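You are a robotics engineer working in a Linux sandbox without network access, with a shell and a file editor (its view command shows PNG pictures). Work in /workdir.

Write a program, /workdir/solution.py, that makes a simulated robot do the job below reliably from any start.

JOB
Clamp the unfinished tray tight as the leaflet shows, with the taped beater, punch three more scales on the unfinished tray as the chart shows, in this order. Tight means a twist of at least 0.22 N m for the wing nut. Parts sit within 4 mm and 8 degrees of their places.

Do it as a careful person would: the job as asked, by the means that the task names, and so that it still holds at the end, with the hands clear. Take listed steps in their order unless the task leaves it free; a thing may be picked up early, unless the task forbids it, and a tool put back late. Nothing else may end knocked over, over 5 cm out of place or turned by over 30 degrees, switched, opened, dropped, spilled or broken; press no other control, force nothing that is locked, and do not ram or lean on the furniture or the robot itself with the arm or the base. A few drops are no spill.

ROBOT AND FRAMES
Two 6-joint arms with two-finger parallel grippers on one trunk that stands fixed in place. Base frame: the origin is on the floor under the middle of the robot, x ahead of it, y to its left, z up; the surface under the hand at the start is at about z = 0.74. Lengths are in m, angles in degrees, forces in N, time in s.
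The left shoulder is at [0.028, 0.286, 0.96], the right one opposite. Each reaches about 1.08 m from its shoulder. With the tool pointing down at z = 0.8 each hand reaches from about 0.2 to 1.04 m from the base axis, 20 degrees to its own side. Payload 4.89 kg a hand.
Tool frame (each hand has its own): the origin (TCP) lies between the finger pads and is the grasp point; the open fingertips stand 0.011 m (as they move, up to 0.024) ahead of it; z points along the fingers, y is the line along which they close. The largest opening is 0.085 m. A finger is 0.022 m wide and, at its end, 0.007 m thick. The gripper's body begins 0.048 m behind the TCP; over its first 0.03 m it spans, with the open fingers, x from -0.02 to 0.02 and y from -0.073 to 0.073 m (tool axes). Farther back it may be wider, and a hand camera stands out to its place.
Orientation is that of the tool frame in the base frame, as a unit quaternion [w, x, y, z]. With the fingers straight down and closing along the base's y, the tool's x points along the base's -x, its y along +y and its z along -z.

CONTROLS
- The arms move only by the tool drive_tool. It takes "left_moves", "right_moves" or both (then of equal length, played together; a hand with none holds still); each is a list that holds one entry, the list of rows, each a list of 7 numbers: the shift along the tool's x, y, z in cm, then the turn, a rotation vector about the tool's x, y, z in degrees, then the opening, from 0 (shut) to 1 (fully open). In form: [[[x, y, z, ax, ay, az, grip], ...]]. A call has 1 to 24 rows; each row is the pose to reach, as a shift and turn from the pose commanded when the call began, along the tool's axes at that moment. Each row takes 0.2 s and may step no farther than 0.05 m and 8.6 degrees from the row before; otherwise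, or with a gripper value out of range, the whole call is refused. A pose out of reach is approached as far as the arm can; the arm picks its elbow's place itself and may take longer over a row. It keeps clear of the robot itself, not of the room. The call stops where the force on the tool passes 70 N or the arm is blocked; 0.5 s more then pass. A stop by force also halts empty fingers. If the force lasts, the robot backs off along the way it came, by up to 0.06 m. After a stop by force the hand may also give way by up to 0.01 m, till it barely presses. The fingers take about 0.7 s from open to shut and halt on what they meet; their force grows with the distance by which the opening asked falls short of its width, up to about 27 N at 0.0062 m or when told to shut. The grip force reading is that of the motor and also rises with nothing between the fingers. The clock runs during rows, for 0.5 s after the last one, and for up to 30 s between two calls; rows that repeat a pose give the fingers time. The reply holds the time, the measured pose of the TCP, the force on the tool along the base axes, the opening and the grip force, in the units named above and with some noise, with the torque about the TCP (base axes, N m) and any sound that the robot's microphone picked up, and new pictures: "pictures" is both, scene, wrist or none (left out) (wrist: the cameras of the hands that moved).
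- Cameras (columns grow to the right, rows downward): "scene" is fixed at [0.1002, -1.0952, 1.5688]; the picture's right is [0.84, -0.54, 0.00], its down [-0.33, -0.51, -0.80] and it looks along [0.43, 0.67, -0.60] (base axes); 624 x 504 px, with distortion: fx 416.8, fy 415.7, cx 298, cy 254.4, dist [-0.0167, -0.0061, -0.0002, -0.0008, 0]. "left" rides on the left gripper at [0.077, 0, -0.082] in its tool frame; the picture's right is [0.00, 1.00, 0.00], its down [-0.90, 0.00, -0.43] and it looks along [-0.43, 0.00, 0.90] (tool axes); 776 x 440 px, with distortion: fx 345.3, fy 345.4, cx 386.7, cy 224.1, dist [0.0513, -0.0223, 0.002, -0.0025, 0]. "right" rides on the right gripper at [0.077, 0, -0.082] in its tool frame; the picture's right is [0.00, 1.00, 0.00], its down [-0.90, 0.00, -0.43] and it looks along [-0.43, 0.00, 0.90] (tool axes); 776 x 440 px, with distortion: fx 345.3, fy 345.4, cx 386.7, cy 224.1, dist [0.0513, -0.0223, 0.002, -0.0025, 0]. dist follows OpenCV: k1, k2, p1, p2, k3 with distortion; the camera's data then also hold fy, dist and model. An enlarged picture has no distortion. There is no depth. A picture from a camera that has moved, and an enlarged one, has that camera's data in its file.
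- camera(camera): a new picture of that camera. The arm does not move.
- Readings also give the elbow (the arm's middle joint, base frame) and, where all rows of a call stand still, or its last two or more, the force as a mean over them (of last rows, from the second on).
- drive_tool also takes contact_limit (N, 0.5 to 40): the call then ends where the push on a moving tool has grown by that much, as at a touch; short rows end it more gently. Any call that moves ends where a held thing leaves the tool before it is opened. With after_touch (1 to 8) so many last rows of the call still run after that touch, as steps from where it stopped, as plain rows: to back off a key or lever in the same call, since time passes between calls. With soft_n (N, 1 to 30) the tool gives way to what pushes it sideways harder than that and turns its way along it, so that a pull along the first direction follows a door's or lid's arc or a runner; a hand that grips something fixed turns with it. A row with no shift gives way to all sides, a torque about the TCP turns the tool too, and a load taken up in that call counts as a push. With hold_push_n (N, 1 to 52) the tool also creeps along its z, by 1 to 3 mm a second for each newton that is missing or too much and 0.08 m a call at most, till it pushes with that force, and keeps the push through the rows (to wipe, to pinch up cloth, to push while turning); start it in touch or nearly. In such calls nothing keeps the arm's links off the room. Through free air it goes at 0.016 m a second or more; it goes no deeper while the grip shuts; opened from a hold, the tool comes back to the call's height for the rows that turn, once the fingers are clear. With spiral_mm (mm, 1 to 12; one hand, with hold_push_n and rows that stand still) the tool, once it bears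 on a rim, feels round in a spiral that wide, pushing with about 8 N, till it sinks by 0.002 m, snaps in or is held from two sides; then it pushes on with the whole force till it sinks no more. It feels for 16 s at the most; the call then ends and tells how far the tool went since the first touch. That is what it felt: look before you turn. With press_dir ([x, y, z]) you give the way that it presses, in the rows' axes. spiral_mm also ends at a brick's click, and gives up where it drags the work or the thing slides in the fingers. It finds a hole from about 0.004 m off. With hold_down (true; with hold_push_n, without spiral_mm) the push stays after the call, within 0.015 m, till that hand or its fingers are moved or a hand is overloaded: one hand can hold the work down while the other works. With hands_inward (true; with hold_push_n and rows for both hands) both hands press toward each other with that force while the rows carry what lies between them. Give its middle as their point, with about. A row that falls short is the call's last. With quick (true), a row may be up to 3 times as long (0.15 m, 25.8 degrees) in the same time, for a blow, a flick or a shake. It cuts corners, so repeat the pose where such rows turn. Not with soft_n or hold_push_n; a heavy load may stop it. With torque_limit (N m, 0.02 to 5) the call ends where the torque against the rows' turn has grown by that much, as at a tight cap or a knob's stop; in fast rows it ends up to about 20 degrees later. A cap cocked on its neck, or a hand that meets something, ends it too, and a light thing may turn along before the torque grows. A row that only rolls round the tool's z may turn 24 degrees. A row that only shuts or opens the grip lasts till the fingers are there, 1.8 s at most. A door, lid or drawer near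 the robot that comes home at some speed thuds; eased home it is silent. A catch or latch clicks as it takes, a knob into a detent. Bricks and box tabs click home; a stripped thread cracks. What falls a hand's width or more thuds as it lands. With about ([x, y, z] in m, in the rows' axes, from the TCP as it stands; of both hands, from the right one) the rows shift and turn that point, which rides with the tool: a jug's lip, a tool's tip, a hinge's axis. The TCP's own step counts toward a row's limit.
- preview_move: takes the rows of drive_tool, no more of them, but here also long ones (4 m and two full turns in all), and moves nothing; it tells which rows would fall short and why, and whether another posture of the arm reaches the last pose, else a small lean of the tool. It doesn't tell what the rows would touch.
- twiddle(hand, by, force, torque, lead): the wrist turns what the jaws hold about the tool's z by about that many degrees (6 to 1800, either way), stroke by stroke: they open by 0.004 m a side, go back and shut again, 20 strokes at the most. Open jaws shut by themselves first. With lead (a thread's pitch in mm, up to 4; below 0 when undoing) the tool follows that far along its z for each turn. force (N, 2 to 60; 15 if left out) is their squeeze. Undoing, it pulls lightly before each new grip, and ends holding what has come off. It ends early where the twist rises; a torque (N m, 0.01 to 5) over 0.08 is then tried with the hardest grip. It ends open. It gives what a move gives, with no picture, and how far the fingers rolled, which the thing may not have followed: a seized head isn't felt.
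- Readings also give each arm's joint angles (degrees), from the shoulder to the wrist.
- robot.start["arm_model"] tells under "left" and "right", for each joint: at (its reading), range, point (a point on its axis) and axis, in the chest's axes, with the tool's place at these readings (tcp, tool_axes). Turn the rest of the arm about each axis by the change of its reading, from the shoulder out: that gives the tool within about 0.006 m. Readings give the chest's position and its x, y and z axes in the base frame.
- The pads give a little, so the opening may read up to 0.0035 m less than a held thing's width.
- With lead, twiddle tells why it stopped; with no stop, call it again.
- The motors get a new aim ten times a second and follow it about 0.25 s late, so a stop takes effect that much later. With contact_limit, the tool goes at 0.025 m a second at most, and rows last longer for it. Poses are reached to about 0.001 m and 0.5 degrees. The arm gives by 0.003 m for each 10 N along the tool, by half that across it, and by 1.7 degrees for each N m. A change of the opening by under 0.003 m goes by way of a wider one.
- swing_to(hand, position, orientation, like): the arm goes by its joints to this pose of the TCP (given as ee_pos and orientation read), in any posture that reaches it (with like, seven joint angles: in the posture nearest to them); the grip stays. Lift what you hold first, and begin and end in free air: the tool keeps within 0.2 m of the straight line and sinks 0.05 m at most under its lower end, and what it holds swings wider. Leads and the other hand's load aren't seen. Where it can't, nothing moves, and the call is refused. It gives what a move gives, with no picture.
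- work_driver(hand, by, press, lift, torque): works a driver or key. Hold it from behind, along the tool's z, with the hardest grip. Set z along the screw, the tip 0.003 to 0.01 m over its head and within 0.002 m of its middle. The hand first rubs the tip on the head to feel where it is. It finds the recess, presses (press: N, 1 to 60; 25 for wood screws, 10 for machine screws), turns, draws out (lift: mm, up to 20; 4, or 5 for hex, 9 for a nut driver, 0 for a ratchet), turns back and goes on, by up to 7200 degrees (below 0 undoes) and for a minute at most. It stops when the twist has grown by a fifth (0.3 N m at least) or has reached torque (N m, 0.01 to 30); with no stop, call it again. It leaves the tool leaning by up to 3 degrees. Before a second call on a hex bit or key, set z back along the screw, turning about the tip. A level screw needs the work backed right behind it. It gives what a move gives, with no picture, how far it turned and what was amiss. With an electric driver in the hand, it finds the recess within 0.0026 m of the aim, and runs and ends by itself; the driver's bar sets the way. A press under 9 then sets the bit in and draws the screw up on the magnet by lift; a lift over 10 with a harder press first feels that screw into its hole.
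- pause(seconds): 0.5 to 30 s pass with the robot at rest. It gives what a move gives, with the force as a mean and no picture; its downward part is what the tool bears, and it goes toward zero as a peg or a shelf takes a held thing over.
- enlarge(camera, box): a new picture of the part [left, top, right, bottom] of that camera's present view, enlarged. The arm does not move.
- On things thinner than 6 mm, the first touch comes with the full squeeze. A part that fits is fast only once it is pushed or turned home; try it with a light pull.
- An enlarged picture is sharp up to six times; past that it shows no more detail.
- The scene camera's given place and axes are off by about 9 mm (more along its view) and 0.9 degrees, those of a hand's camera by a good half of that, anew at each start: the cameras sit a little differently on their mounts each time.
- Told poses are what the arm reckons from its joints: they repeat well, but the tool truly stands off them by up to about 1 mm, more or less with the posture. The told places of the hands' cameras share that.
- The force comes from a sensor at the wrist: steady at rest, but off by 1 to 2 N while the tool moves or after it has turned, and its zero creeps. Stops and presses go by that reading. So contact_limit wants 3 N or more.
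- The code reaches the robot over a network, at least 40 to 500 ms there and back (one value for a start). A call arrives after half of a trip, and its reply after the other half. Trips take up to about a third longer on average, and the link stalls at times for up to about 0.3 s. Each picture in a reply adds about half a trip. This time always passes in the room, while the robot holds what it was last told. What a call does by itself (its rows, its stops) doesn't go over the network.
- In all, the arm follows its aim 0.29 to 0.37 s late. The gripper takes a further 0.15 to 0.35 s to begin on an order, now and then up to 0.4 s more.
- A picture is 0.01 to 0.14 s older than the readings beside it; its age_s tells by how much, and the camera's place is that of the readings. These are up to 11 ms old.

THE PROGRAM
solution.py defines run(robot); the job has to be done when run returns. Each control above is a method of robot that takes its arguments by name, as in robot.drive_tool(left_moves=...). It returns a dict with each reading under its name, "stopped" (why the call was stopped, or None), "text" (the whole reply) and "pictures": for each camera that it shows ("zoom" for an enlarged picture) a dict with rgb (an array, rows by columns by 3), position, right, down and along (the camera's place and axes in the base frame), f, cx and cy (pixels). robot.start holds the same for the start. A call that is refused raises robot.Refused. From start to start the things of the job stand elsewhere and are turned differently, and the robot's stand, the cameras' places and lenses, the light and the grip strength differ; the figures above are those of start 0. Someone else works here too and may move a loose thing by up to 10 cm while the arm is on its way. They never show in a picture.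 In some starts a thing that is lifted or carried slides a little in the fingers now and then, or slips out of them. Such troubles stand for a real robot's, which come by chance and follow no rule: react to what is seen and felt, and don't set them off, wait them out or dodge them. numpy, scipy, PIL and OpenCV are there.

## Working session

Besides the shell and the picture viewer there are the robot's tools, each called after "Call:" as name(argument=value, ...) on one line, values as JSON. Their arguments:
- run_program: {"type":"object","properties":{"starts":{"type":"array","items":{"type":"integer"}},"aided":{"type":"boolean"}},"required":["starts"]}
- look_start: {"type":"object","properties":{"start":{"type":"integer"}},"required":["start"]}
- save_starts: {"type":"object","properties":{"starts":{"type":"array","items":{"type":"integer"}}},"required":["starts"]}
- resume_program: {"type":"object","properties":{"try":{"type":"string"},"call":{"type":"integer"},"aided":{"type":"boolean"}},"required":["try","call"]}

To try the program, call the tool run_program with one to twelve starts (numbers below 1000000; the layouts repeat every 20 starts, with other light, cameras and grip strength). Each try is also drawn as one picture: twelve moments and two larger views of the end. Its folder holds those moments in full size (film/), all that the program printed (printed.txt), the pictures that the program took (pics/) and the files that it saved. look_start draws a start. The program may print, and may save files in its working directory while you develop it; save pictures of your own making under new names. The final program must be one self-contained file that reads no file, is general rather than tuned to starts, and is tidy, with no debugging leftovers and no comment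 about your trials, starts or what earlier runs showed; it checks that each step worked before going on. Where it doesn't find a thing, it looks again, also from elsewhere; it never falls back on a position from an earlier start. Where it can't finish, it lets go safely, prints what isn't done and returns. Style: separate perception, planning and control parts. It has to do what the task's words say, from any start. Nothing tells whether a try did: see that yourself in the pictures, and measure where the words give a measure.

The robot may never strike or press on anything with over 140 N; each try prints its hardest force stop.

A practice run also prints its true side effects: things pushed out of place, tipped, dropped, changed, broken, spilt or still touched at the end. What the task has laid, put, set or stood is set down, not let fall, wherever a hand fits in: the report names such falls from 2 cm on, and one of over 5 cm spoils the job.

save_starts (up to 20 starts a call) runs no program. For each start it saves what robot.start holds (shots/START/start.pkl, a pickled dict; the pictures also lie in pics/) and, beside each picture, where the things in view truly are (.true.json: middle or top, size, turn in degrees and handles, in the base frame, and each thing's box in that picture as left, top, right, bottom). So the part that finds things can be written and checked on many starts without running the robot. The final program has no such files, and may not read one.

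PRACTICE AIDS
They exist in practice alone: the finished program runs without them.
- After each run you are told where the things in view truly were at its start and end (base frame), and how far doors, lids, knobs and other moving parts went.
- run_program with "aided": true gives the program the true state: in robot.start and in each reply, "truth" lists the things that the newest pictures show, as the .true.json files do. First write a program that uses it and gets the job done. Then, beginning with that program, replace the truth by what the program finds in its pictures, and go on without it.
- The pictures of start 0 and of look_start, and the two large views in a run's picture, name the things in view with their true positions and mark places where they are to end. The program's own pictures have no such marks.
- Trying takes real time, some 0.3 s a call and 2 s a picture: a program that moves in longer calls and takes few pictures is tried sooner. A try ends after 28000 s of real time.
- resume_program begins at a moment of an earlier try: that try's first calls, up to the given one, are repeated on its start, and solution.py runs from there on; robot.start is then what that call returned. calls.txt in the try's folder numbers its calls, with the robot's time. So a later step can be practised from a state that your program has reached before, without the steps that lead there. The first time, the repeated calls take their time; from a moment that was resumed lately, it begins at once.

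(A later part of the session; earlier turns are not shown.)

View /workdir/view/a.png

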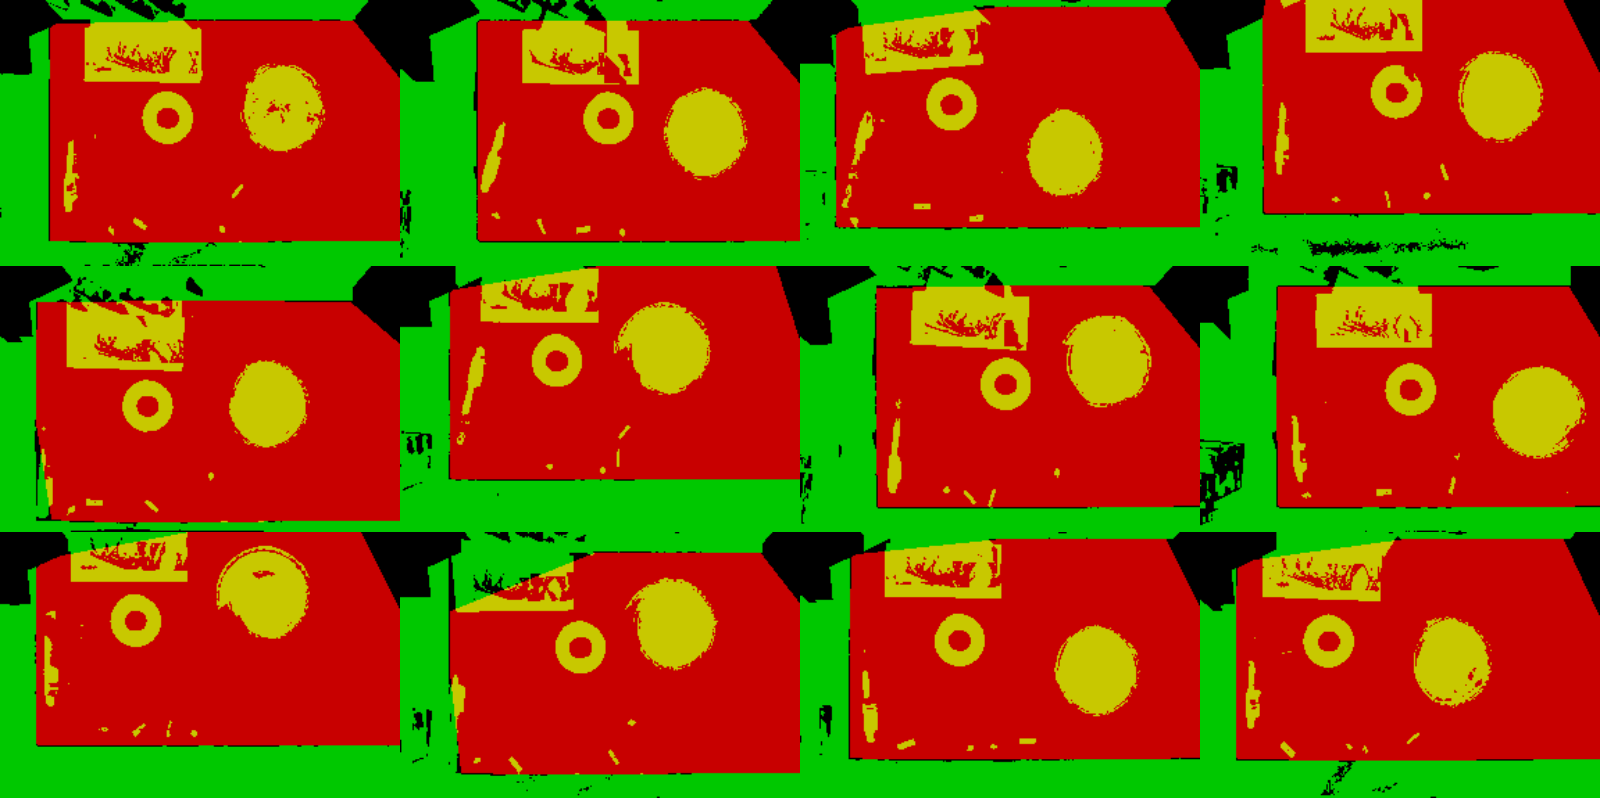

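```bash
cd /workdir; ls; ls src dev; wc -l src/*.py; cat src/a0_geometry.py src/a1_sizes.py
```

```text
dev
pics
runs
shots
solution.py
src
start0
view
dev:
base0.py
cal0.py
cal1.py
cal2.py
collect1.py
ctl0.py
geo1.py
geo2.py
geo3.py
lib.py
m.py
mont.py
mount8.pkl
par0.py
pk.py
pm.py
pun0.py
scales8.npy
t1.py
t2.py
t3.py
t4.py
t5.py
t6.py
t_cal.py
th.py
truths.py
wd.py

src:
a0_geometry.py
a1_sizes.py
b0_view.py
b1_fit.py
b2_shapes.py
b3_find.py
c0_kin.py
  103 src/a0_geometry.py
   69 src/a1_sizes.py
  196 src/b0_view.py
  128 src/b1_fit.py
   62 src/b2_shapes.py
  121 src/b3_find.py
   62 src/c0_kin.py
  741 total
"""Clamp the tray as the leaflet shows, then punch three scales as the chart shows.

The file has four parts: geometry and the sizes of the things, perception (pictures to poses),
planning (grasps and routes that keep clear of the room), and control (hands, skills, the job).
Lengths are in m and angles in degrees; a pose is a 4 x 4 matrix in the base frame.
"""
import itertools

import cv2
import numpy as np
from scipy.optimize import least_squares
from scipy.spatial.transform import Rotation

# ======================================================================================
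# Geometry
# ======================================================================================

X, Y, Z = np.eye(3)
DOWN = np.diag([-1.0, 1.0, -1.0, 1.0])


def unit(v):
    return v / np.maximum(np.linalg.norm(v, axis=-1, keepdims=True), 1e-12)


def wrap(angle, period=360.0):
    return (angle + period / 2) % period - period / 2


def heading(angle):
    """The level unit vector(s) at this angle from the x axis."""
    a = np.radians(angle)
    return np.stack([np.cos(a), np.sin(a), np.zeros_like(a)], -1)


def bearing(v):
    return float(np.degrees(np.arctan2(v[1], v[0])))


def shift(*offset):
    pose = np.eye(4)
    pose[:3, 3] = np.hstack(offset)
    return pose


def turn(axis, angle):
    pose = np.eye(4)
    pose[:3, :3] = cv2.Rodrigues(np.asarray(axis, float) * np.radians(angle))[0]
    return pose


def screw(motion):
    """The pose that six numbers stand for: a shift, and a rotation vector in radians."""
    return shift(motion[:3]) @ turn(motion[3:], np.degrees(1.0))


def inverse(pose):
    return np.linalg.inv(pose)


def moved(pose, points):
    return np.asarray(points, float) @ pose[:3, :3].T + pose[:3, 3]


def place_of(pose):
    return pose[:3, 3].copy()


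def yaw_of(pose):
    return bearing(pose[:3, 0])


def tilt_of(pose):
    return float(np.degrees(np.arccos(np.clip(pose[2, 2], -1, 1))))


def turn_of(pose):
    return Rotation.from_matrix(pose[:3, :3]).as_rotvec(degrees=True)


def apart(a, b):
    """Distance and angle between two poses."""
    return np.linalg.norm(a[:3, 3] - b[:3, 3]), np.linalg.norm(turn_of(inverse(a) @ b))


def is_near(a, b, distance, angle):
    gap, twist = apart(a, b)
    return gap <= distance and twist <= angle


def level_gap(a, b):
    return float(np.hypot(a[0] - b[0], a[1] - b[1]))


def raised(pose, height):
    return shift(0, 0, height) @ pose


def hand_pose(place, yaw=0.0, lean=0.0):
    """A tool pose with the fingers down, then leant so that they point toward the yaw."""
    return shift(place) @ turn(Z, yaw) @ turn(Y, -lean) @ DOWN


def box(x, y, z):
    """The corners of a box that spans the given ranges."""
    return np.array(list(itertools.product(x, y, z)), float)


def ring(radius, z, count=24):
    return radius * heading(np.arange(count) * 360.0 / count) + z * Z


# ---- The hand -------------------------------------------------------------------------

FULL_OPENING = 0.085
CAMERA = shift(0.077, 0, -0.082) @ turn(Z, 90) @ turn(X, -25.52)


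def tip_reach(opening):
    """How far the fingertips stand ahead of the TCP."""
    return np.sqrt(0.057 ** 2 - (opening / 2 - 0.006) ** 2) - 0.0327


def finger_boxes(opening):
    """Pads, backings and knuckles as (x, y, z) ranges in the tool's frame."""
    half, tip = opening / 2, tip_reach(opening)
    one = [((-0.011, 0.011), (half, half + 0.008), (tip - 0.038, tip)),
           ((-0.008, 0.008), (half + 0.008, half + 0.016), (tip - 0.030, tip - 0.004)),
           ((-0.015, 0.015), (half + 0.006, half + 0.031), (tip - 0.050, tip - 0.028)),
           ((-0.020, 0.020), (0.0, max(half + 0.031, 0.062)), (-0.090, tip - 0.050))]
    return one + [(x, (-y[1], -y[0]), z) for x, y, z in one]


# ---- The things: each has its own frame, with the origin in the middle of its foot -----

TABLE = 0.740
BOARD_HALF, BOARD_TOP = (0.109, 0.217), 0.030
STUD_Y, STUD_TOP, HEEL_Y, HEEL_TOP = 0.179, 0.1207, 0.205, 0.087
BLOCK_HALF, BLOCK_TOP, HOLE_FLOOR = 0.032, 0.045, 0.008
PAD_OUTER, PAD_INNER, PAD_TOP = 0.0915, 0.041, 0.014
TRAY_RADIUS, TRAY_TOP = 0.161, 0.042
STRAP_HALF, STRAP_TOP = (0.033, 0.012), 0.012
NUT_SPAN, NUT_TOP = 0.046, 0.0265
BEATER_HALF, BEATER_TOP = (0.179, 0.0235), 0.030
PUNCH_LENGTH, SLEEVE_RADIUS = 0.096, 0.0066

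SCALE_RADIUS, FIELD_BEARING = 0.0064, 25.4
ROW_RADII = 0.0754 + 0.0078 * np.arange(8)
ROW_SLOTS = (36, 40, 43, 47, 51, 55, 59, 62)
FIELD_SPANS = ((-5, 5), (-6, 5), (-7, 6), (-8, 7), (-8, 7), (-10, 7), (-10, 8), (-11, 8))


def tray_height(radius):
    """The height of the tray's inner face over its foot."""
    return np.interp(radius, [0.105, 0.110, 0.115, 0.120, 0.125, 0.130, 0.1426, 0.148, 0.159],
                     [0.011, 0.0119, 0.0129, 0.0142, 0.0159, 0.0182, 0.0267, 0.0327, 0.042])


def on_tray(points):
    return np.c_[points[:, :2], tray_height(np.hypot(points[:, 0], points[:, 1]))]


def slot_pose(row, index):
    """A scale's place in the tray's frame, x toward the rim. The index falls clockwise."""
    angle = FIELD_BEARING + (index + row % 2 / 2) * 360.0 / ROW_SLOTS[row]
    return turn(Z, angle) @ shift(ROW_RADII[row], 0, tray_height(ROW_RADII[row]))


def scale_arc(slot, count=9, half_angle=75):
    return on_tray(moved(slot, SCALE_RADIUS * heading(np.linspace(-half_angle, half_angle, count))))
```

```bash
cd /workdir; cat src/b0_view.py src/b1_fit.py
```

```text
# ======================================================================================
# Perception
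# ======================================================================================


def blur(image, sigma):
    return cv2.GaussianBlur(image, (0, 0), sigma)


def sample(image, pixels):
    """The image's values at a 2-D array of pixel places; zero outside the picture."""
    pixels = np.clip(pixels, -100, 5000).astype(np.float32)
    return cv2.remap(image, pixels[..., 0], pixels[..., 1], cv2.INTER_LINEAR)


def fill_hull(image, pixels, value):
    corners = np.round(np.clip(pixels, -4000, 4000) * 16).astype(np.int32)
    cv2.fillConvexPoly(image, cv2.convexHull(corners), value, shift=4)


def ramp(value, start, end):
    return np.clip((value - start) / (end - start), 0, 1)


COLOURS = {
    "brass": lambda red, yellow: ramp(yellow, 0.10, 0.45) * ramp(red, 0.48, 0.36),
    "red": lambda red, yellow: ramp(red, 0.12, 0.28) * ramp(yellow, 0.65, 0.40),
    "orange": lambda red, yellow: ramp(red, 0.24, 0.42) * ramp(yellow, 0.20, 0.50),
    "steel": lambda red, yellow: ramp(red + yellow, -0.13, -0.35) * ramp(red + yellow, -1.1, -0.8),
    "dull": lambda red, yellow: ramp(red + yellow, -0.06, -0.20),
    "blue": lambda red, yellow: ramp(red + yellow, -0.68, -1.00),
    "wood": lambda red, yellow: ramp(np.hypot(red, 0.6 * yellow), 0.14, 0.09),
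}


class View:
    """A hand camera's picture, and the place from which it was taken."""

    def __init__(self, picture, tool_place, opening, mount=None, wood=None):
        self.rgb = np.asarray(picture["rgb"], np.float32)
        self.focal = np.array([picture["f"], picture.get("fy", picture["f"])])
        self.middle = np.array([picture["cx"], picture["cy"]])
        self.distortion = np.array(picture.get("dist", np.zeros(5)), float)
        axes = Rotation.from_matrix(np.c_[picture["right"], picture["down"], picture["along"]])
        self.tool = shift(tool_place)
        self.tool[:3, :3] = axes.as_matrix() @ CAMERA[:3, :3].T
        self.opening, self.wood = opening, wood
        self.maps = {}
        self.set_mount(mount)

    def set_mount(self, mount):
        """Take in how the camera sits (None while that is unknown) and mask the fingers."""
        self.pose = self.tool @ CAMERA @ (np.eye(4) if mount is None else mount)
        self.clear = np.ones(self.rgb.shape[:2], np.float32)
        margin = np.array([-1, 1]) * (0.006 if mount is None else 0.0007)
        for spans in finger_boxes(self.opening):
            fill_hull(self.clear, self.project(moved(self.tool, box(*(spans + margin)))), 0)

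    def depth(self, points):
        return (np.asarray(points) - self.pose[:3, 3]) @ self.pose[:3, 2]

    def project(self, points):
        local = (np.asarray(points, float) - self.pose[:3, 3]) @ self.pose[:3, :3]
        depth = np.maximum(local[..., 2], 0.004)
        x, y = local[..., 0] / depth, local[..., 1] / depth
        k1, k2, p1, p2 = self.distortion[:4]
        r2 = np.minimum(x * x + y * y, 2.0)
        gain = 1 + k1 * r2 + k2 * r2 * r2 + 2 * p1 * np.clip(y, -2, 2) + 2 * p2 * np.clip(x, -2, 2)
        return np.stack([x * gain + p2 * r2, y * gain + p1 * r2], -1) * self.focal + self.middle

    def rays(self, pixels):
        """The directions of these pixels, in the camera's axes."""
        flat = ((np.asarray(pixels, float) - self.middle) / self.focal).reshape(-1, 1, 2)
        flat = cv2.undistortPoints(flat, np.eye(3), self.distortion).reshape(-1, 2)
        return np.c_[flat, np.ones(len(flat))]

    def on_level(self, pixels, z):
        return meet_level(self.pose, self.rays(pixels), z)

    def shows(self, points):
        """The share of these points that is in the picture and not behind a finger."""
        return float(sample(self.clear, self.project(np.atleast_2d(points))[None]).mean())

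    def pixel_size(self, point):
        return max(float(self.depth(point)), 0.02) / self.focal[0]

    def tint(self):
        """Red over green and green over blue, as logarithms: colour without brightness."""
        level = np.log(blur(self.rgb, 0.9) + 4)
        return level[..., :2] - level[..., 1:]

    def colour(self, name):
        """How much each pixel is of the named colour, from 0 to 1, judged against the table's wood."""
        if name not in self.maps:
            red, yellow = (self.tint() - self.wood).astype(np.float32).transpose(2, 0, 1)
            self.maps[name] = COLOURS[name](red, yellow)
        return self.maps[name]


def meet_level(camera, rays, z):
    rays = rays @ camera[:3, :3].T
    return camera[:3, 3] + rays * ((z - camera[2, 3]) / np.minimum(rays[:, 2], -1e-3))[:, None]


class Grid:
    """A map of a level patch: rows go along y, columns along x."""

    def __init__(self, low, high, cell):
        self.low, self.cell = np.array(low[:2], float), cell
        self.xy = np.stack(np.meshgrid(np.arange(low[0], high[0], cell), np.arange(low[1], high[1], cell)), -1)

    def points(self, z):
        return np.dstack([self.xy, np.broadcast_to(z, self.xy.shape[:2])])

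    def places(self, cells, z):
        cells = np.atleast_2d(cells)
        return np.c_[self.low + cells * self.cell, np.full(len(cells), z)]

    def cells(self, points):
        return (np.asarray(points)[..., :2] - self.low) / self.cell


BENCH = (0.16, -1.04), (1.12, 0.40)


# ---- How the cameras sit on their mounts ----------------------------------------------


def table_grain(view, grid):
    """The picture laid onto the table top, its grain brought out, and where it can be trusted."""
    pixels = view.project(grid.points(TABLE))
    grey = np.log(sample(view.rgb.mean(2), pixels) + 10)
    grain = blur(grey, 1.0) - blur(grey, 6.0)
    grain /= np.sqrt(blur(grain * grain, 10.0)) + 0.005
    trusted = cv2.erode((sample(view.clear, pixels) > 0.99).astype(np.uint8), np.ones((31, 31)))
    return np.clip(128 + 35 * grain, 0, 255).astype(np.uint8), trusted


def match_grain(first, second):
    """Pairs of cells at which two pictures of the table show the same spot."""
    spots = cv2.goodFeaturesToTrack(first[0], 200, 0.001, 18, mask=first[1] & second[1], blockSize=11)
    if spots is None:
        return np.zeros((0, 2, 2))
    found = cv2.calcOpticalFlowPyrLK(first[0], second[0], spots, None, winSize=(25, 25), maxLevel=3)[0]
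    pairs = np.concatenate([spots, found], 1)
    pairs = pairs[np.linalg.norm(pairs[:, 0] - pairs[:, 1], axis=1) < 45]
    patches = [[cv2.getRectSubPix(image[0], (25, 25), (float(x), float(y)))
                for image, (x, y) in zip((first, second), pair)] for pair in pairs]
    likeness = np.array([cv2.matchTemplate(*two, cv2.TM_CCOEFF_NORMED)[0, 0] for two in patches])
    return pairs[likeness > 0.8]


def wood_tint(views):
    """The table's colour to one camera: the commonest of the warm colours that it sees."""
    tints = np.vstack([view.tint()[view.clear > 0][::7] for view in views])
    warmth = tints.sum(1)
    tints = tints[warmth > np.percentile(warmth, 93) - 0.2]
    counts, reds, yellows = np.histogram2d(*tints.T, bins=np.arange(-0.2, 1.2, 0.01))
    i, j = np.unravel_index(blur(counts, 2.0).argmax(), counts.shape)
    return np.array([reds[i], yellows[j]]) + 0.005


def calibrate(views_by_side):
    """Each camera's offset on its mount: the one with which all views agree on the table's grain."""
    sides = list(views_by_side)
    views = [(sides.index(side), view) for side in sides for view in views_by_side[side]]
    grid = Grid(*BENCH, 0.0013)
    offsets = np.zeros(6 * len(sides))

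    def gaps(offsets):
        mounts = [screw(six) for six in offsets.reshape(-1, 6)]
        cameras = [view.tool @ CAMERA @ mounts[k] for k, view in views]
        return np.vstack([meet_level(cameras[i], a, TABLE) - meet_level(cameras[j], b, TABLE)
                          for i, j, a, b in matches])[:, :2]

    def softened(offsets, scale):
        gap = gaps(offsets) / scale
        return (gap / np.sqrt(1 + (gap ** 2).sum(1, keepdims=True))).ravel()

    for scales in ((0.010, 0.003, 0.001), (0.002, 0.0005)):
        grains = [table_grain(view, grid) for _, view in views]
        matches = []
        for i, j in itertools.combinations(range(len(views)), 2):
            pairs = match_grain(grains[i], grains[j])
            if len(pairs) > 3:
                both = zip((views[i][1], views[j][1]), pairs.transpose(1, 0, 2))
                matches.append((i, j, *(v.rays(v.project(grid.places(cells, TABLE))) for v, cells in both)))
        for scale in scales:
            offsets = least_squares(softened, offsets, args=(scale,), x_scale=0.001, max_nfev=30).x
        mounts = [screw(six) for six in offsets.reshape(-1, 6)]
        for k, view in views:
            view.set_mount(mounts[k])
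    agreeing = int((np.linalg.norm(gaps(offsets), axis=1) < 0.001).sum())
    return dict(zip(sides, mounts)), agreeing


# ---- Fitting a shape's outline to pictures --------------------------------------------

LEVEL = np.array([0.02, 0.02, 0, 0, 0, 0.5])
FREE = np.array([0.02, 0.02, 0.02, 0.3, 0.3, 0.5])


class Shape:
    """What a thing looks like: convex solids of a colour each, and curves ("edge" or bright "line").

    Of a shiny bar only the upper face shows its own colour; its sides mirror what it lies on.
    """

    def __init__(self, solids=(), curves=(), spacing=0.002, shiny_bar=False):
        self.solids, self.spacing, self.shiny_bar = solids, spacing, shiny_bar
        self.curves = {}
        for cue in {cue for _, cue in curves}:
            lines = [line for line, its_cue in curves if its_cue == cue]
            self.curves[cue] = (np.vstack(lines), unit(np.vstack([np.gradient(p, axis=0) for p in lines])))

    def outline(self, pose, view, with_curves=True):
        """The outline as seen: a list of (cue, points in the thing's frame, normals in the picture)."""
        parts, hulls = [], []
        for corners, cue in self.solids:
            if self.shiny_bar:
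                corners = corners[corners @ unit(pose[2, :3] ** 9) > (corners @ unit(pose[2, :3] ** 9)).mean()]
            pixels = view.project(moved(pose, corners))
            order = cv2.convexHull(pixels.astype(np.float32), returnPoints=False)[:, 0]
            loop = np.r_[order, order[0]]
            sides = np.diff(pixels[loop], axis=0)
            normals = unit(sides[:, ::-1] * [1, -1])
            lengths = np.r_[0, np.cumsum(np.linalg.norm(np.diff(corners[loop], axis=0), axis=1))]
            marks = np.arange(self.spacing / 2, lengths[-1], self.spacing)
            points = np.stack([np.interp(marks, lengths, axis) for axis in corners[loop].T], 1)
            parts.append((cue, points, normals[np.searchsorted(lengths, marks) - 1]))
            hulls.append((normals, (normals * pixels[order]).sum(1)))
        for cue, (points, tangents) in self.curves.items() if with_curves else ():
            along = view.project(moved(pose, points + 1e-4 * tangents)) - view.project(moved(pose, points))
            parts.append((cue, points, unit(along[:, ::-1] * [1, -1])))
        seen = []
        for k, (cue, points, normals) in enumerate(parts):
            placed = moved(pose, points)
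            pixels = view.project(placed)
            keep = (sample(view.clear, pixels[None])[0] > 0.99) & (view.depth(placed) > 0.02)
            for j, (planes, offsets) in enumerate(hulls):
                if j != k and k < len(hulls) and (j < k or parts[j][0] == cue):
                    keep &= (pixels @ planes.T - offsets).max(1) > 1.5
            if keep.any():
                seen.append((cue, points[keep], normals[keep]))
        return seen


def across(view, image, pixels, normals, offsets):
    """An image's values along the outline's normals, averaged over a short stretch of the outline."""
    places = pixels[:, None] + offsets[..., None] * normals[:, None]
    along = normals[:, None, ::-1] * [1.2, -1.2]
    values = sum(sample(image, places + k * along) for k in (-1, 0, 1)) / 3
    return values, sample(view.clear, places) > 0.99


def cue_strength(view, cue, pixels, normals, offsets, width):
    """How strongly the cue shows at each offset along each normal; width is its blur, in offsets."""
    def smooth(rows, sigma):
        return cv2.GaussianBlur(rows, (int(3 * sigma) * 2 + 3, 1), sigma, borderType=cv2.BORDER_REPLICATE)

    values, clear = across(view, view.colour(cue) if cue in COLOURS else view.rgb, pixels, normals, offsets)
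    if cue == "line":
        level = np.log(values.mean(2) + 25)
        strength = 12 * (smooth(level, width) - smooth(level, 2.2 * width))
    elif cue == "edge":
        level = np.log(smooth(values, width) + 30)
        slope = np.gradient(level - 0.6 * level.mean(2, keepdims=True), axis=1)
        strength = 12 * width * np.linalg.norm(slope, axis=2)
    else:
        strength = -3 * width * np.gradient(smooth(values, width), axis=1)
    strength = np.maximum(strength, 0) * (smooth(clear.astype(np.float32), 2 * width) > 0.98)
    return strength / (strength.max(1, keepdims=True) + 0.25)


def fit_once(shape, pose, views, reach, freedom, pivot, fine):
    """Move the pose so that its outline falls on what the pictures show within reach of it."""
    steps = np.linspace(-1.25, 1.25, 51)
    nudges = [pivot @ screw(1e-4 * row) @ inverse(pivot) @ pose for row in np.diag(freedom)]
    slopes, strengths = [], []
    for view in views:
        for cue, points, normals in shape.outline(pose, view, fine):
            placed = moved(pose, points)
            pixels = view.project(placed)
            span = np.maximum(reach * view.focal[0] / view.depth(placed), 3.0)[:, None]
            width = max(1.0, 16 / span.mean())
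            cue = "edge" if fine and cue in COLOURS else cue
            strengths.append(cue_strength(view, cue, pixels, normals, span * steps, width) ** 3)
            drift = [((view.project(moved(nudge, points)) - pixels) * normals).sum(1) for nudge in nudges]
            slopes.append(np.stack(drift, 1) / span * 1e4)
    if not slopes:
        return pose
    slopes, strengths, change = np.vstack(slopes), np.vstack(strengths), np.zeros(6)
    for window in np.geomspace(0.7, 0.15, 9):
        weights = strengths * np.exp(-0.5 * ((steps - (slopes @ change)[:, None]) / window) ** 2)
        aims = weights @ steps / (weights.sum(1) + 1e-9)
        weighted = slopes.T * weights.max(1)
        change = np.linalg.solve(weighted @ slopes + 4 * window ** 2 * np.eye(6), weighted @ aims)
    return pivot @ screw(change * freedom) @ inverse(pivot) @ pose


def fit(shape, pose, views, reaches, freedom=LEVEL, pivot=None):
    """Fit in passes of falling reach: by colour first, by sharp edges and curves at the end.

    freedom gives how far the pose may be off along and about the pivot's axes.
    """
    for reach in reaches:
        about = shift(place_of(pose)) if pivot is None else pivot
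        pose = fit_once(shape, pose, views, reach, freedom, about, fine=reach < 0.0026)
    return pose


def likeness(shape, pose, views):
    """How much of the shape's outline shows as a border of its colour, from 0 to 1."""
    borders = [np.zeros(12)]
    for view in views:
        step = max(0.0015 / view.pixel_size(place_of(pose)), 1.6)
        for cue, points, normals in shape.outline(pose, view, with_curves=False):
            if cue in COLOURS:
                pixels = view.project(moved(pose, points))
                values, clear = across(view, view.colour(cue), pixels, normals, np.array([[-step, step]]))
                borders.append((values[:, 0] - values[:, 1])[clear.all(1)])
    return float(np.concatenate(borders).mean())
```

```bash
cd /workdir; cat src/b2_shapes.py src/b3_find.py src/c0_kin.py
```

```text
# ---- What the things look like --------------------------------------------------------


def lathe(*profile, count=24):
    return np.vstack([ring(radius, z, count) for radius, z in profile])


def nut_wing(side):
    edge = [(7, 15), (10, 5.3), (18.8, 8.5), (20.5, 10.8), (23, 22), (22, 25), (19.9, 26.5), (13.9, 26.5),
            (11.6, 25)]
    return np.array([(side * x, y, z) for x, z in edge for y in (-2.8, 2.8)]) / 1000


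def beater_length(*sections):
    """A length of the beater, from its cross-sections (x, half width, half height)."""
    corners = [(1, 0.62), (0.78, 1)]
    return np.array([(x, sy * a * half_y, BEATER_TOP / 2 + sz * b * half_z) for x, half_y, half_z in sections
                     for a, b in corners for sy in (-1, 1) for sz in (-1, 1)])


STOPS = [moved(turn(Z, angle), box((0.094, 0.110), (-0.008, 0.008), (BOARD_TOP, BOARD_TOP + 0.016)))
         for angle in (45, 135, 225, 315)]
BOLTS = [place + lathe((0.0075, 0), (0.007, 0.001))
         for place in box((-0.0853, 0.0853), (-0.1908, 0.1908), (BOARD_TOP,))]
RINGS = [on_tray(ring(radius, 0, 60)) for radius in (0.066, 0.070, 0.074, 0.078, 0.1426, 0.1452, 0.1478)]
FIELD = [scale_arc(slot_pose(row, index), 7)
         for row, (first, last) in enumerate(FIELD_SPANS) for index in range(first, last + 1)]

SHAPES = {
    "board": Shape([(stop, "brass") for stop in STOPS] + [(bolt, "steel") for bolt in BOLTS]),
    "stud": Shape([(lathe((0.004, -0.034), (0.004, -0.0008), (0.0032, 0)), "steel")], spacing=0.0007),
    "hole": Shape(curves=[(ring(0.0077, BLOCK_TOP, 48), "edge")]),
    "pad": Shape([(lathe((PAD_OUTER, 0), (PAD_OUTER, 0.0125), (0.090, PAD_TOP), count=72), "red")],
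                 [(ring(PAD_INNER, PAD_TOP, 48), "edge")], spacing=0.005),
    "tray": Shape([(lathe((TRAY_RADIUS, 0.0405), (0.1595, TRAY_TOP), count=120), "brass")], spacing=0.006),
    "rings": Shape(curves=[(line, "line") for line in RINGS]),
    "chasing": Shape(curves=[(line, "line") for line in RINGS + FIELD]),
    "strap": Shape([(box(*[(-half, half) for half in STRAP_HALF], (0, STRAP_TOP)), "steel")],
                   [(ring(0.005, STRAP_TOP, 32), "edge")], shiny_bar=True),
    "nut": Shape([(lathe((0.0105, 0), (0.0105, 0.0015), (0.0077, 0.0152)), "brass"),
                  (nut_wing(1), "brass"), (nut_wing(-1), "brass")], spacing=0.0012),
    "beater": Shape([(beater_length((-0.132, 0.0238, 0.0153), (-0.040, 0.0238, 0.0153)), "blue"),
                     (beater_length((-0.179, 0.008, 0.007), (-0.173, 0.017, 0.012), (-0.158, 0.0225, 0.0145),
                                    (0.145, 0.0235, 0.015), (0.171, 0.017, 0.012), (0.179, 0.008, 0.007)),
                      "dull")], spacing=0.004),
    "punch": Shape([(lathe((SLEEVE_RADIUS, 0.025), (SLEEVE_RADIUS, 0.064)), "orange"),
                    (lathe((0.0052, 0.064), (0.0052, 0.091), (0.006, PUNCH_LENGTH)), "edge")], spacing=0.001),
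    "standing punch": Shape([(lathe((SLEEVE_RADIUS, 0.037), (SLEEVE_RADIUS, 0.060)), "orange")],
                            spacing=0.001),
}

UPRIGHT = np.eye(4)
RESTS = {
    "strap": [UPRIGHT, shift(0, STRAP_TOP / 2, STRAP_HALF[1]) @ turn(X, 90)],
    "nut": [UPRIGHT, shift(0, 0.012, 0.0105) @ turn(X, 108)],
    "beater": [UPRIGHT, shift(0, BEATER_TOP / 2, BEATER_HALF[1]) @ turn(X, 90)],
    "punch": [shift(0, 0, SLEEVE_RADIUS) @ turn(Y, 90)],
    "standing punch": [shift(0, 0, HOLE_FLOOR)],
}
ROUND = ("pad", "tray", "standing punch")


# ---- Finding things -------------------------------------------------------------------

NO_SPIN = np.array([1, 1, 1, 1, 1, 0])


def colour_map(views, colour, points):
    """The mean of a colour at the grid's points, over the views that show each."""
    total, count = 0.0, 0.0
    for view in views:
        pixels = view.project(points)
        clear = sample(view.clear, pixels)
        total, count = total + clear * sample(view.colour(colour), pixels), count + clear
    return total / np.maximum(count, 1)


def outline_kernel(solids, cell):
    """A filter that answers to colour just inside the solids' outline from above, and none outside."""
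    half = int(max(np.abs(corners[:, :2]).max() for corners in solids) / cell) + 6
    body = np.zeros((2 * half + 1,) * 2, np.float32)
    for corners in solids:
        fill_hull(body, corners[:, :2] / cell + half, 1)
    disc = cv2.getStructuringElement(cv2.MORPH_ELLIPSE, (7, 7))
    inner, outer = body - cv2.erode(body, disc), cv2.dilate(body, disc) - body
    return inner / inner.sum() - outer / outer.sum()


def guesses(kind, views, ground, region):
    """Rough poses, each way that the thing can lie, at which its main colour has the right outline."""
    grid, shape = Grid(*region, 0.002), SHAPES[kind]
    colour, heights = shape.solids[0][1], ground(grid.xy)
    for rest in RESTS.get(kind, [UPRIGHT]):
        solids = [moved(rest, corners) for corners, cue in shape.solids if cue == colour]
        middle = np.vstack(solids).mean(0)
        evidence = colour_map(views, colour, grid.points(heights + middle[2]))
        size = np.linalg.norm(np.vstack(solids) - middle, axis=1).max()
        yaws = [0] if kind in ROUND else np.arange(0, 180, 0.35 / size)
        answers = np.array([cv2.filter2D(evidence, -1, outline_kernel(
            [moved(turn(Z, yaw), corners - middle) for corners in solids], grid.cell),
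            borderType=cv2.BORDER_CONSTANT) for yaw in yaws])
        best = answers.max(0)
        for _ in range(8):
            _, peak, _, (column, row) = cv2.minMaxLoc(best)
            if peak < max(0.06, 0.4 * answers.max()):
                break
            cv2.circle(best, (column, row), 14, 0, -1)
            yaw = yaws[answers[:, row, column].argmax()]
            place = shift(grid.xy[row, column], heights[row, column])
            yield [place @ turn(Z, yaw + extra) @ shift(-middle[:2], 0) @ rest
                   for extra in ([0] if kind in ROUND else range(0, 360, 45))]


def best_views(views, kind, pose, count=3):
    """The views that show the most of a thing, the most steeply."""
    points = moved(pose, np.vstack([corners for corners, _ in SHAPES[kind].solids]))
    merits = [view.shows(points) * unit(place_of(view.pose) - place_of(pose))[2] for view in views]
    return [views[k] for k in np.argsort(merits)[::-1][:count] if merits[k] >= 0.5 * max(merits)]


def find(kind, views, ground, region=BENCH):
    """All places where such a thing may rest level on the ground: (likeness, pose), the best first."""
    shape, found = SHAPES[kind], []
    for poses in guesses(kind, views, ground, region):
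        chosen = best_views(views, kind, poses[0])
        fitted = [fit(shape, pose, chosen, (0.012, 0.006, 0.003)) for pose in poses]
        found += [(likeness(shape, pose, chosen), pose) for pose in fitted]
    kept = []
    for score, pose in sorted(found, key=lambda entry: -entry[0]):
        if all(level_gap(middle_of(kind, pose), middle_of(kind, other)) > 0.024 for _, other in kept):
            kept.append((score, pose))
    return kept


def middle_of(kind, pose):
    corners = np.vstack([corners for corners, _ in SHAPES[kind].solids])
    return moved(pose, (corners.min(0) + corners.max(0)) / 2)


def line_map(view, point):
    """Thin bright lines, such as the chased ones near this point, from 0 to 1."""
    width = max(0.0005 / view.pixel_size(point), 0.8)
    level = np.log(view.rgb.mean(2) + 25)
    return np.clip(25 * (blur(level, width) - blur(level, 2.2 * width)), 0, 1) * view.clear


def field_scores(pose, views, turns):
    """How well the field of scales lies on bright lines, with the tray turned by each of these angles."""
    points = np.array([moved(pose @ turn(Z, angle), np.vstack(FIELD)) for angle in turns])
    hits, seen = 0.0, 30.0
    for view in views:
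        pixels = view.project(points)
        hits = hits + sample(line_map(view, place_of(pose)), pixels).sum(1)
        seen = seen + sample(view.clear, pixels).sum(1)
    return hits / seen


def fit_tray(pose, views, freedom=LEVEL, reach=0.012, turn_range=180):
    """The tray's pose by its rim, its rings and its field of scales, and how well that field fits."""
    pose = fit(SHAPES["tray"], pose, views, (reach, reach / 2, 0.004, 0.003), freedom * NO_SPIN)
    pose = fit(SHAPES["rings"], pose, views, (0.0015,), LEVEL * NO_SPIN)
    turns = np.arange(-turn_range, turn_range, 0.5)
    pose = pose @ turn(Z, turns[field_scores(pose, views, turns).argmax()])
    pose = fit(SHAPES["chasing"], pose, views, (0.0015, 0.001), freedom)
    return float(field_scores(pose, views, [0])[0]), pose


def map_table(views, grid):
    """Where the table top is, and where something that is not wood hides it in every view."""
    wood, seen = np.zeros((2, *grid.xy.shape[:2]), bool)
    for view in views:
        pixels = view.project(grid.points(TABLE))
        clear = sample(view.clear, pixels) > 0.99
        wood |= clear & (sample(blur(view.colour("wood"), 1.5), pixels) > 0.6)
        seen |= clear
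    mostly = blur(colour_map(views, "wood", grid.points(TABLE)), 1.0) > 0.7
    mostly = cv2.morphologyEx(mostly.astype(np.uint8), cv2.MORPH_OPEN, np.ones((5, 5)))
    top = np.zeros(wood.shape, np.uint8)
    fill_hull(top, max(cv2.findContours(mostly, cv2.RETR_EXTERNAL, cv2.CHAIN_APPROX_SIMPLE)[0],
                       key=cv2.contourArea)[:, 0], 1)
    return top > 0, seen & ~wood


# ======================================================================================
# Planning
# ======================================================================================


class Arm:
    """The build of one arm: where its links are, and what its joints read, for a tool pose."""

    UPPER, FORE, SIDE_STEP, WRIST_STEP, WRIST_TO_TOOL = 0.425, 0.392, 0.134, 0.100, 0.242

    def __init__(self, side, start):
        model = start["arm_model"][side]
        self.sign = 1 if side == "right" else -1
        self.base = np.add(model["point"][0], start["chest position"])
        self.ranges = np.delete(np.array(model["range"]), 2, axis=0)

    def _swing(self, pose):
        wrist = moved(pose, -self.WRIST_TO_TOOL * Z)
        offset = np.arcsin(min(1.0, self.SIDE_STEP / max(level_gap(wrist, self.base), 1e-6)))
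        return wrist, bearing(wrist - self.base) - self.sign * np.degrees(offset)

    def posture(self, pose):
        """Joint angles and links (end, end, radius), or None where the pose is out of reach."""
        wrist, swing = self._swing(pose)
        ahead, side = heading(swing), self.sign * heading(swing + 90)
        tool_x, tool_z = pose[:3, 0], pose[:3, 2]
        step = unit(np.cross(tool_z, self.sign * side))
        knuckle = wrist - self.WRIST_STEP * step
        cuff = knuckle - self.SIDE_STEP * side
        out, up = (cuff - self.base) @ ahead, cuff[2] - self.base[2]
        fold = (out ** 2 + up ** 2 - self.UPPER ** 2 - self.FORE ** 2) / (2 * self.UPPER * self.FORE)
        if abs(fold) >= 1 or level_gap(wrist, self.base) < self.SIDE_STEP + 0.05:
            return None
        bend = np.arccos(fold)
        lift = np.arctan2(out, up) - np.arctan2(self.FORE * np.sin(bend), self.UPPER + self.FORE * fold)
        pitch = lift + bend + np.arctan2(step[2], step @ ahead)
        roll = self.sign * np.arctan2(np.cross(-step, tool_x) @ tool_z, -step @ tool_x)
        joints = np.r_[self.sign * swing, np.degrees([lift, bend, pitch, np.arccos(tool_z @ side), roll])]
        elbow = self.base + self.UPPER * (np.sin(lift) * ahead + np.cos(lift) * Z)
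        links = [(self.base + 0.138 * side, elbow + 0.138 * side, 0.062), (elbow, cuff, 0.045),
                 (cuff - 0.02 * side, knuckle, 0.048), (knuckle - 0.025 * step, wrist, 0.048),
                 (wrist - 0.025 * tool_z, wrist + 0.09 * tool_z, 0.045)]
        return joints, links

    def slack(self, joints):
        """How far the nearest joint is from its limit, or the wrist or elbow from lying straight."""
        limits = np.minimum(joints - self.ranges[:, 0], self.ranges[:, 1] - joints)
        return min(limits.min(), joints[2] - 12, joints[4] - 15, 165 - joints[4])

    def to_course(self, pose):
        """A pose as place, lean and yaw, the yaw counted so that the wrist never winds through its stop."""
        axis = np.cross(-Z, pose[:3, 2])
        lean = unit(axis) * np.degrees(np.arctan2(np.linalg.norm(axis), -pose[2, 2]))
        yaw = yaw_of(turn(lean, -1) @ pose @ DOWN)
        swing = self._swing(pose)[1]
        return np.r_[pose[:3, 3], lean[:2], swing + wrap(yaw - swing)]

    @staticmethod
    def from_course(course):
        return shift(course[:3]) @ turn([course[3], course[4], 0], 1) @ turn(Z, course[5]) @ DOWN
```

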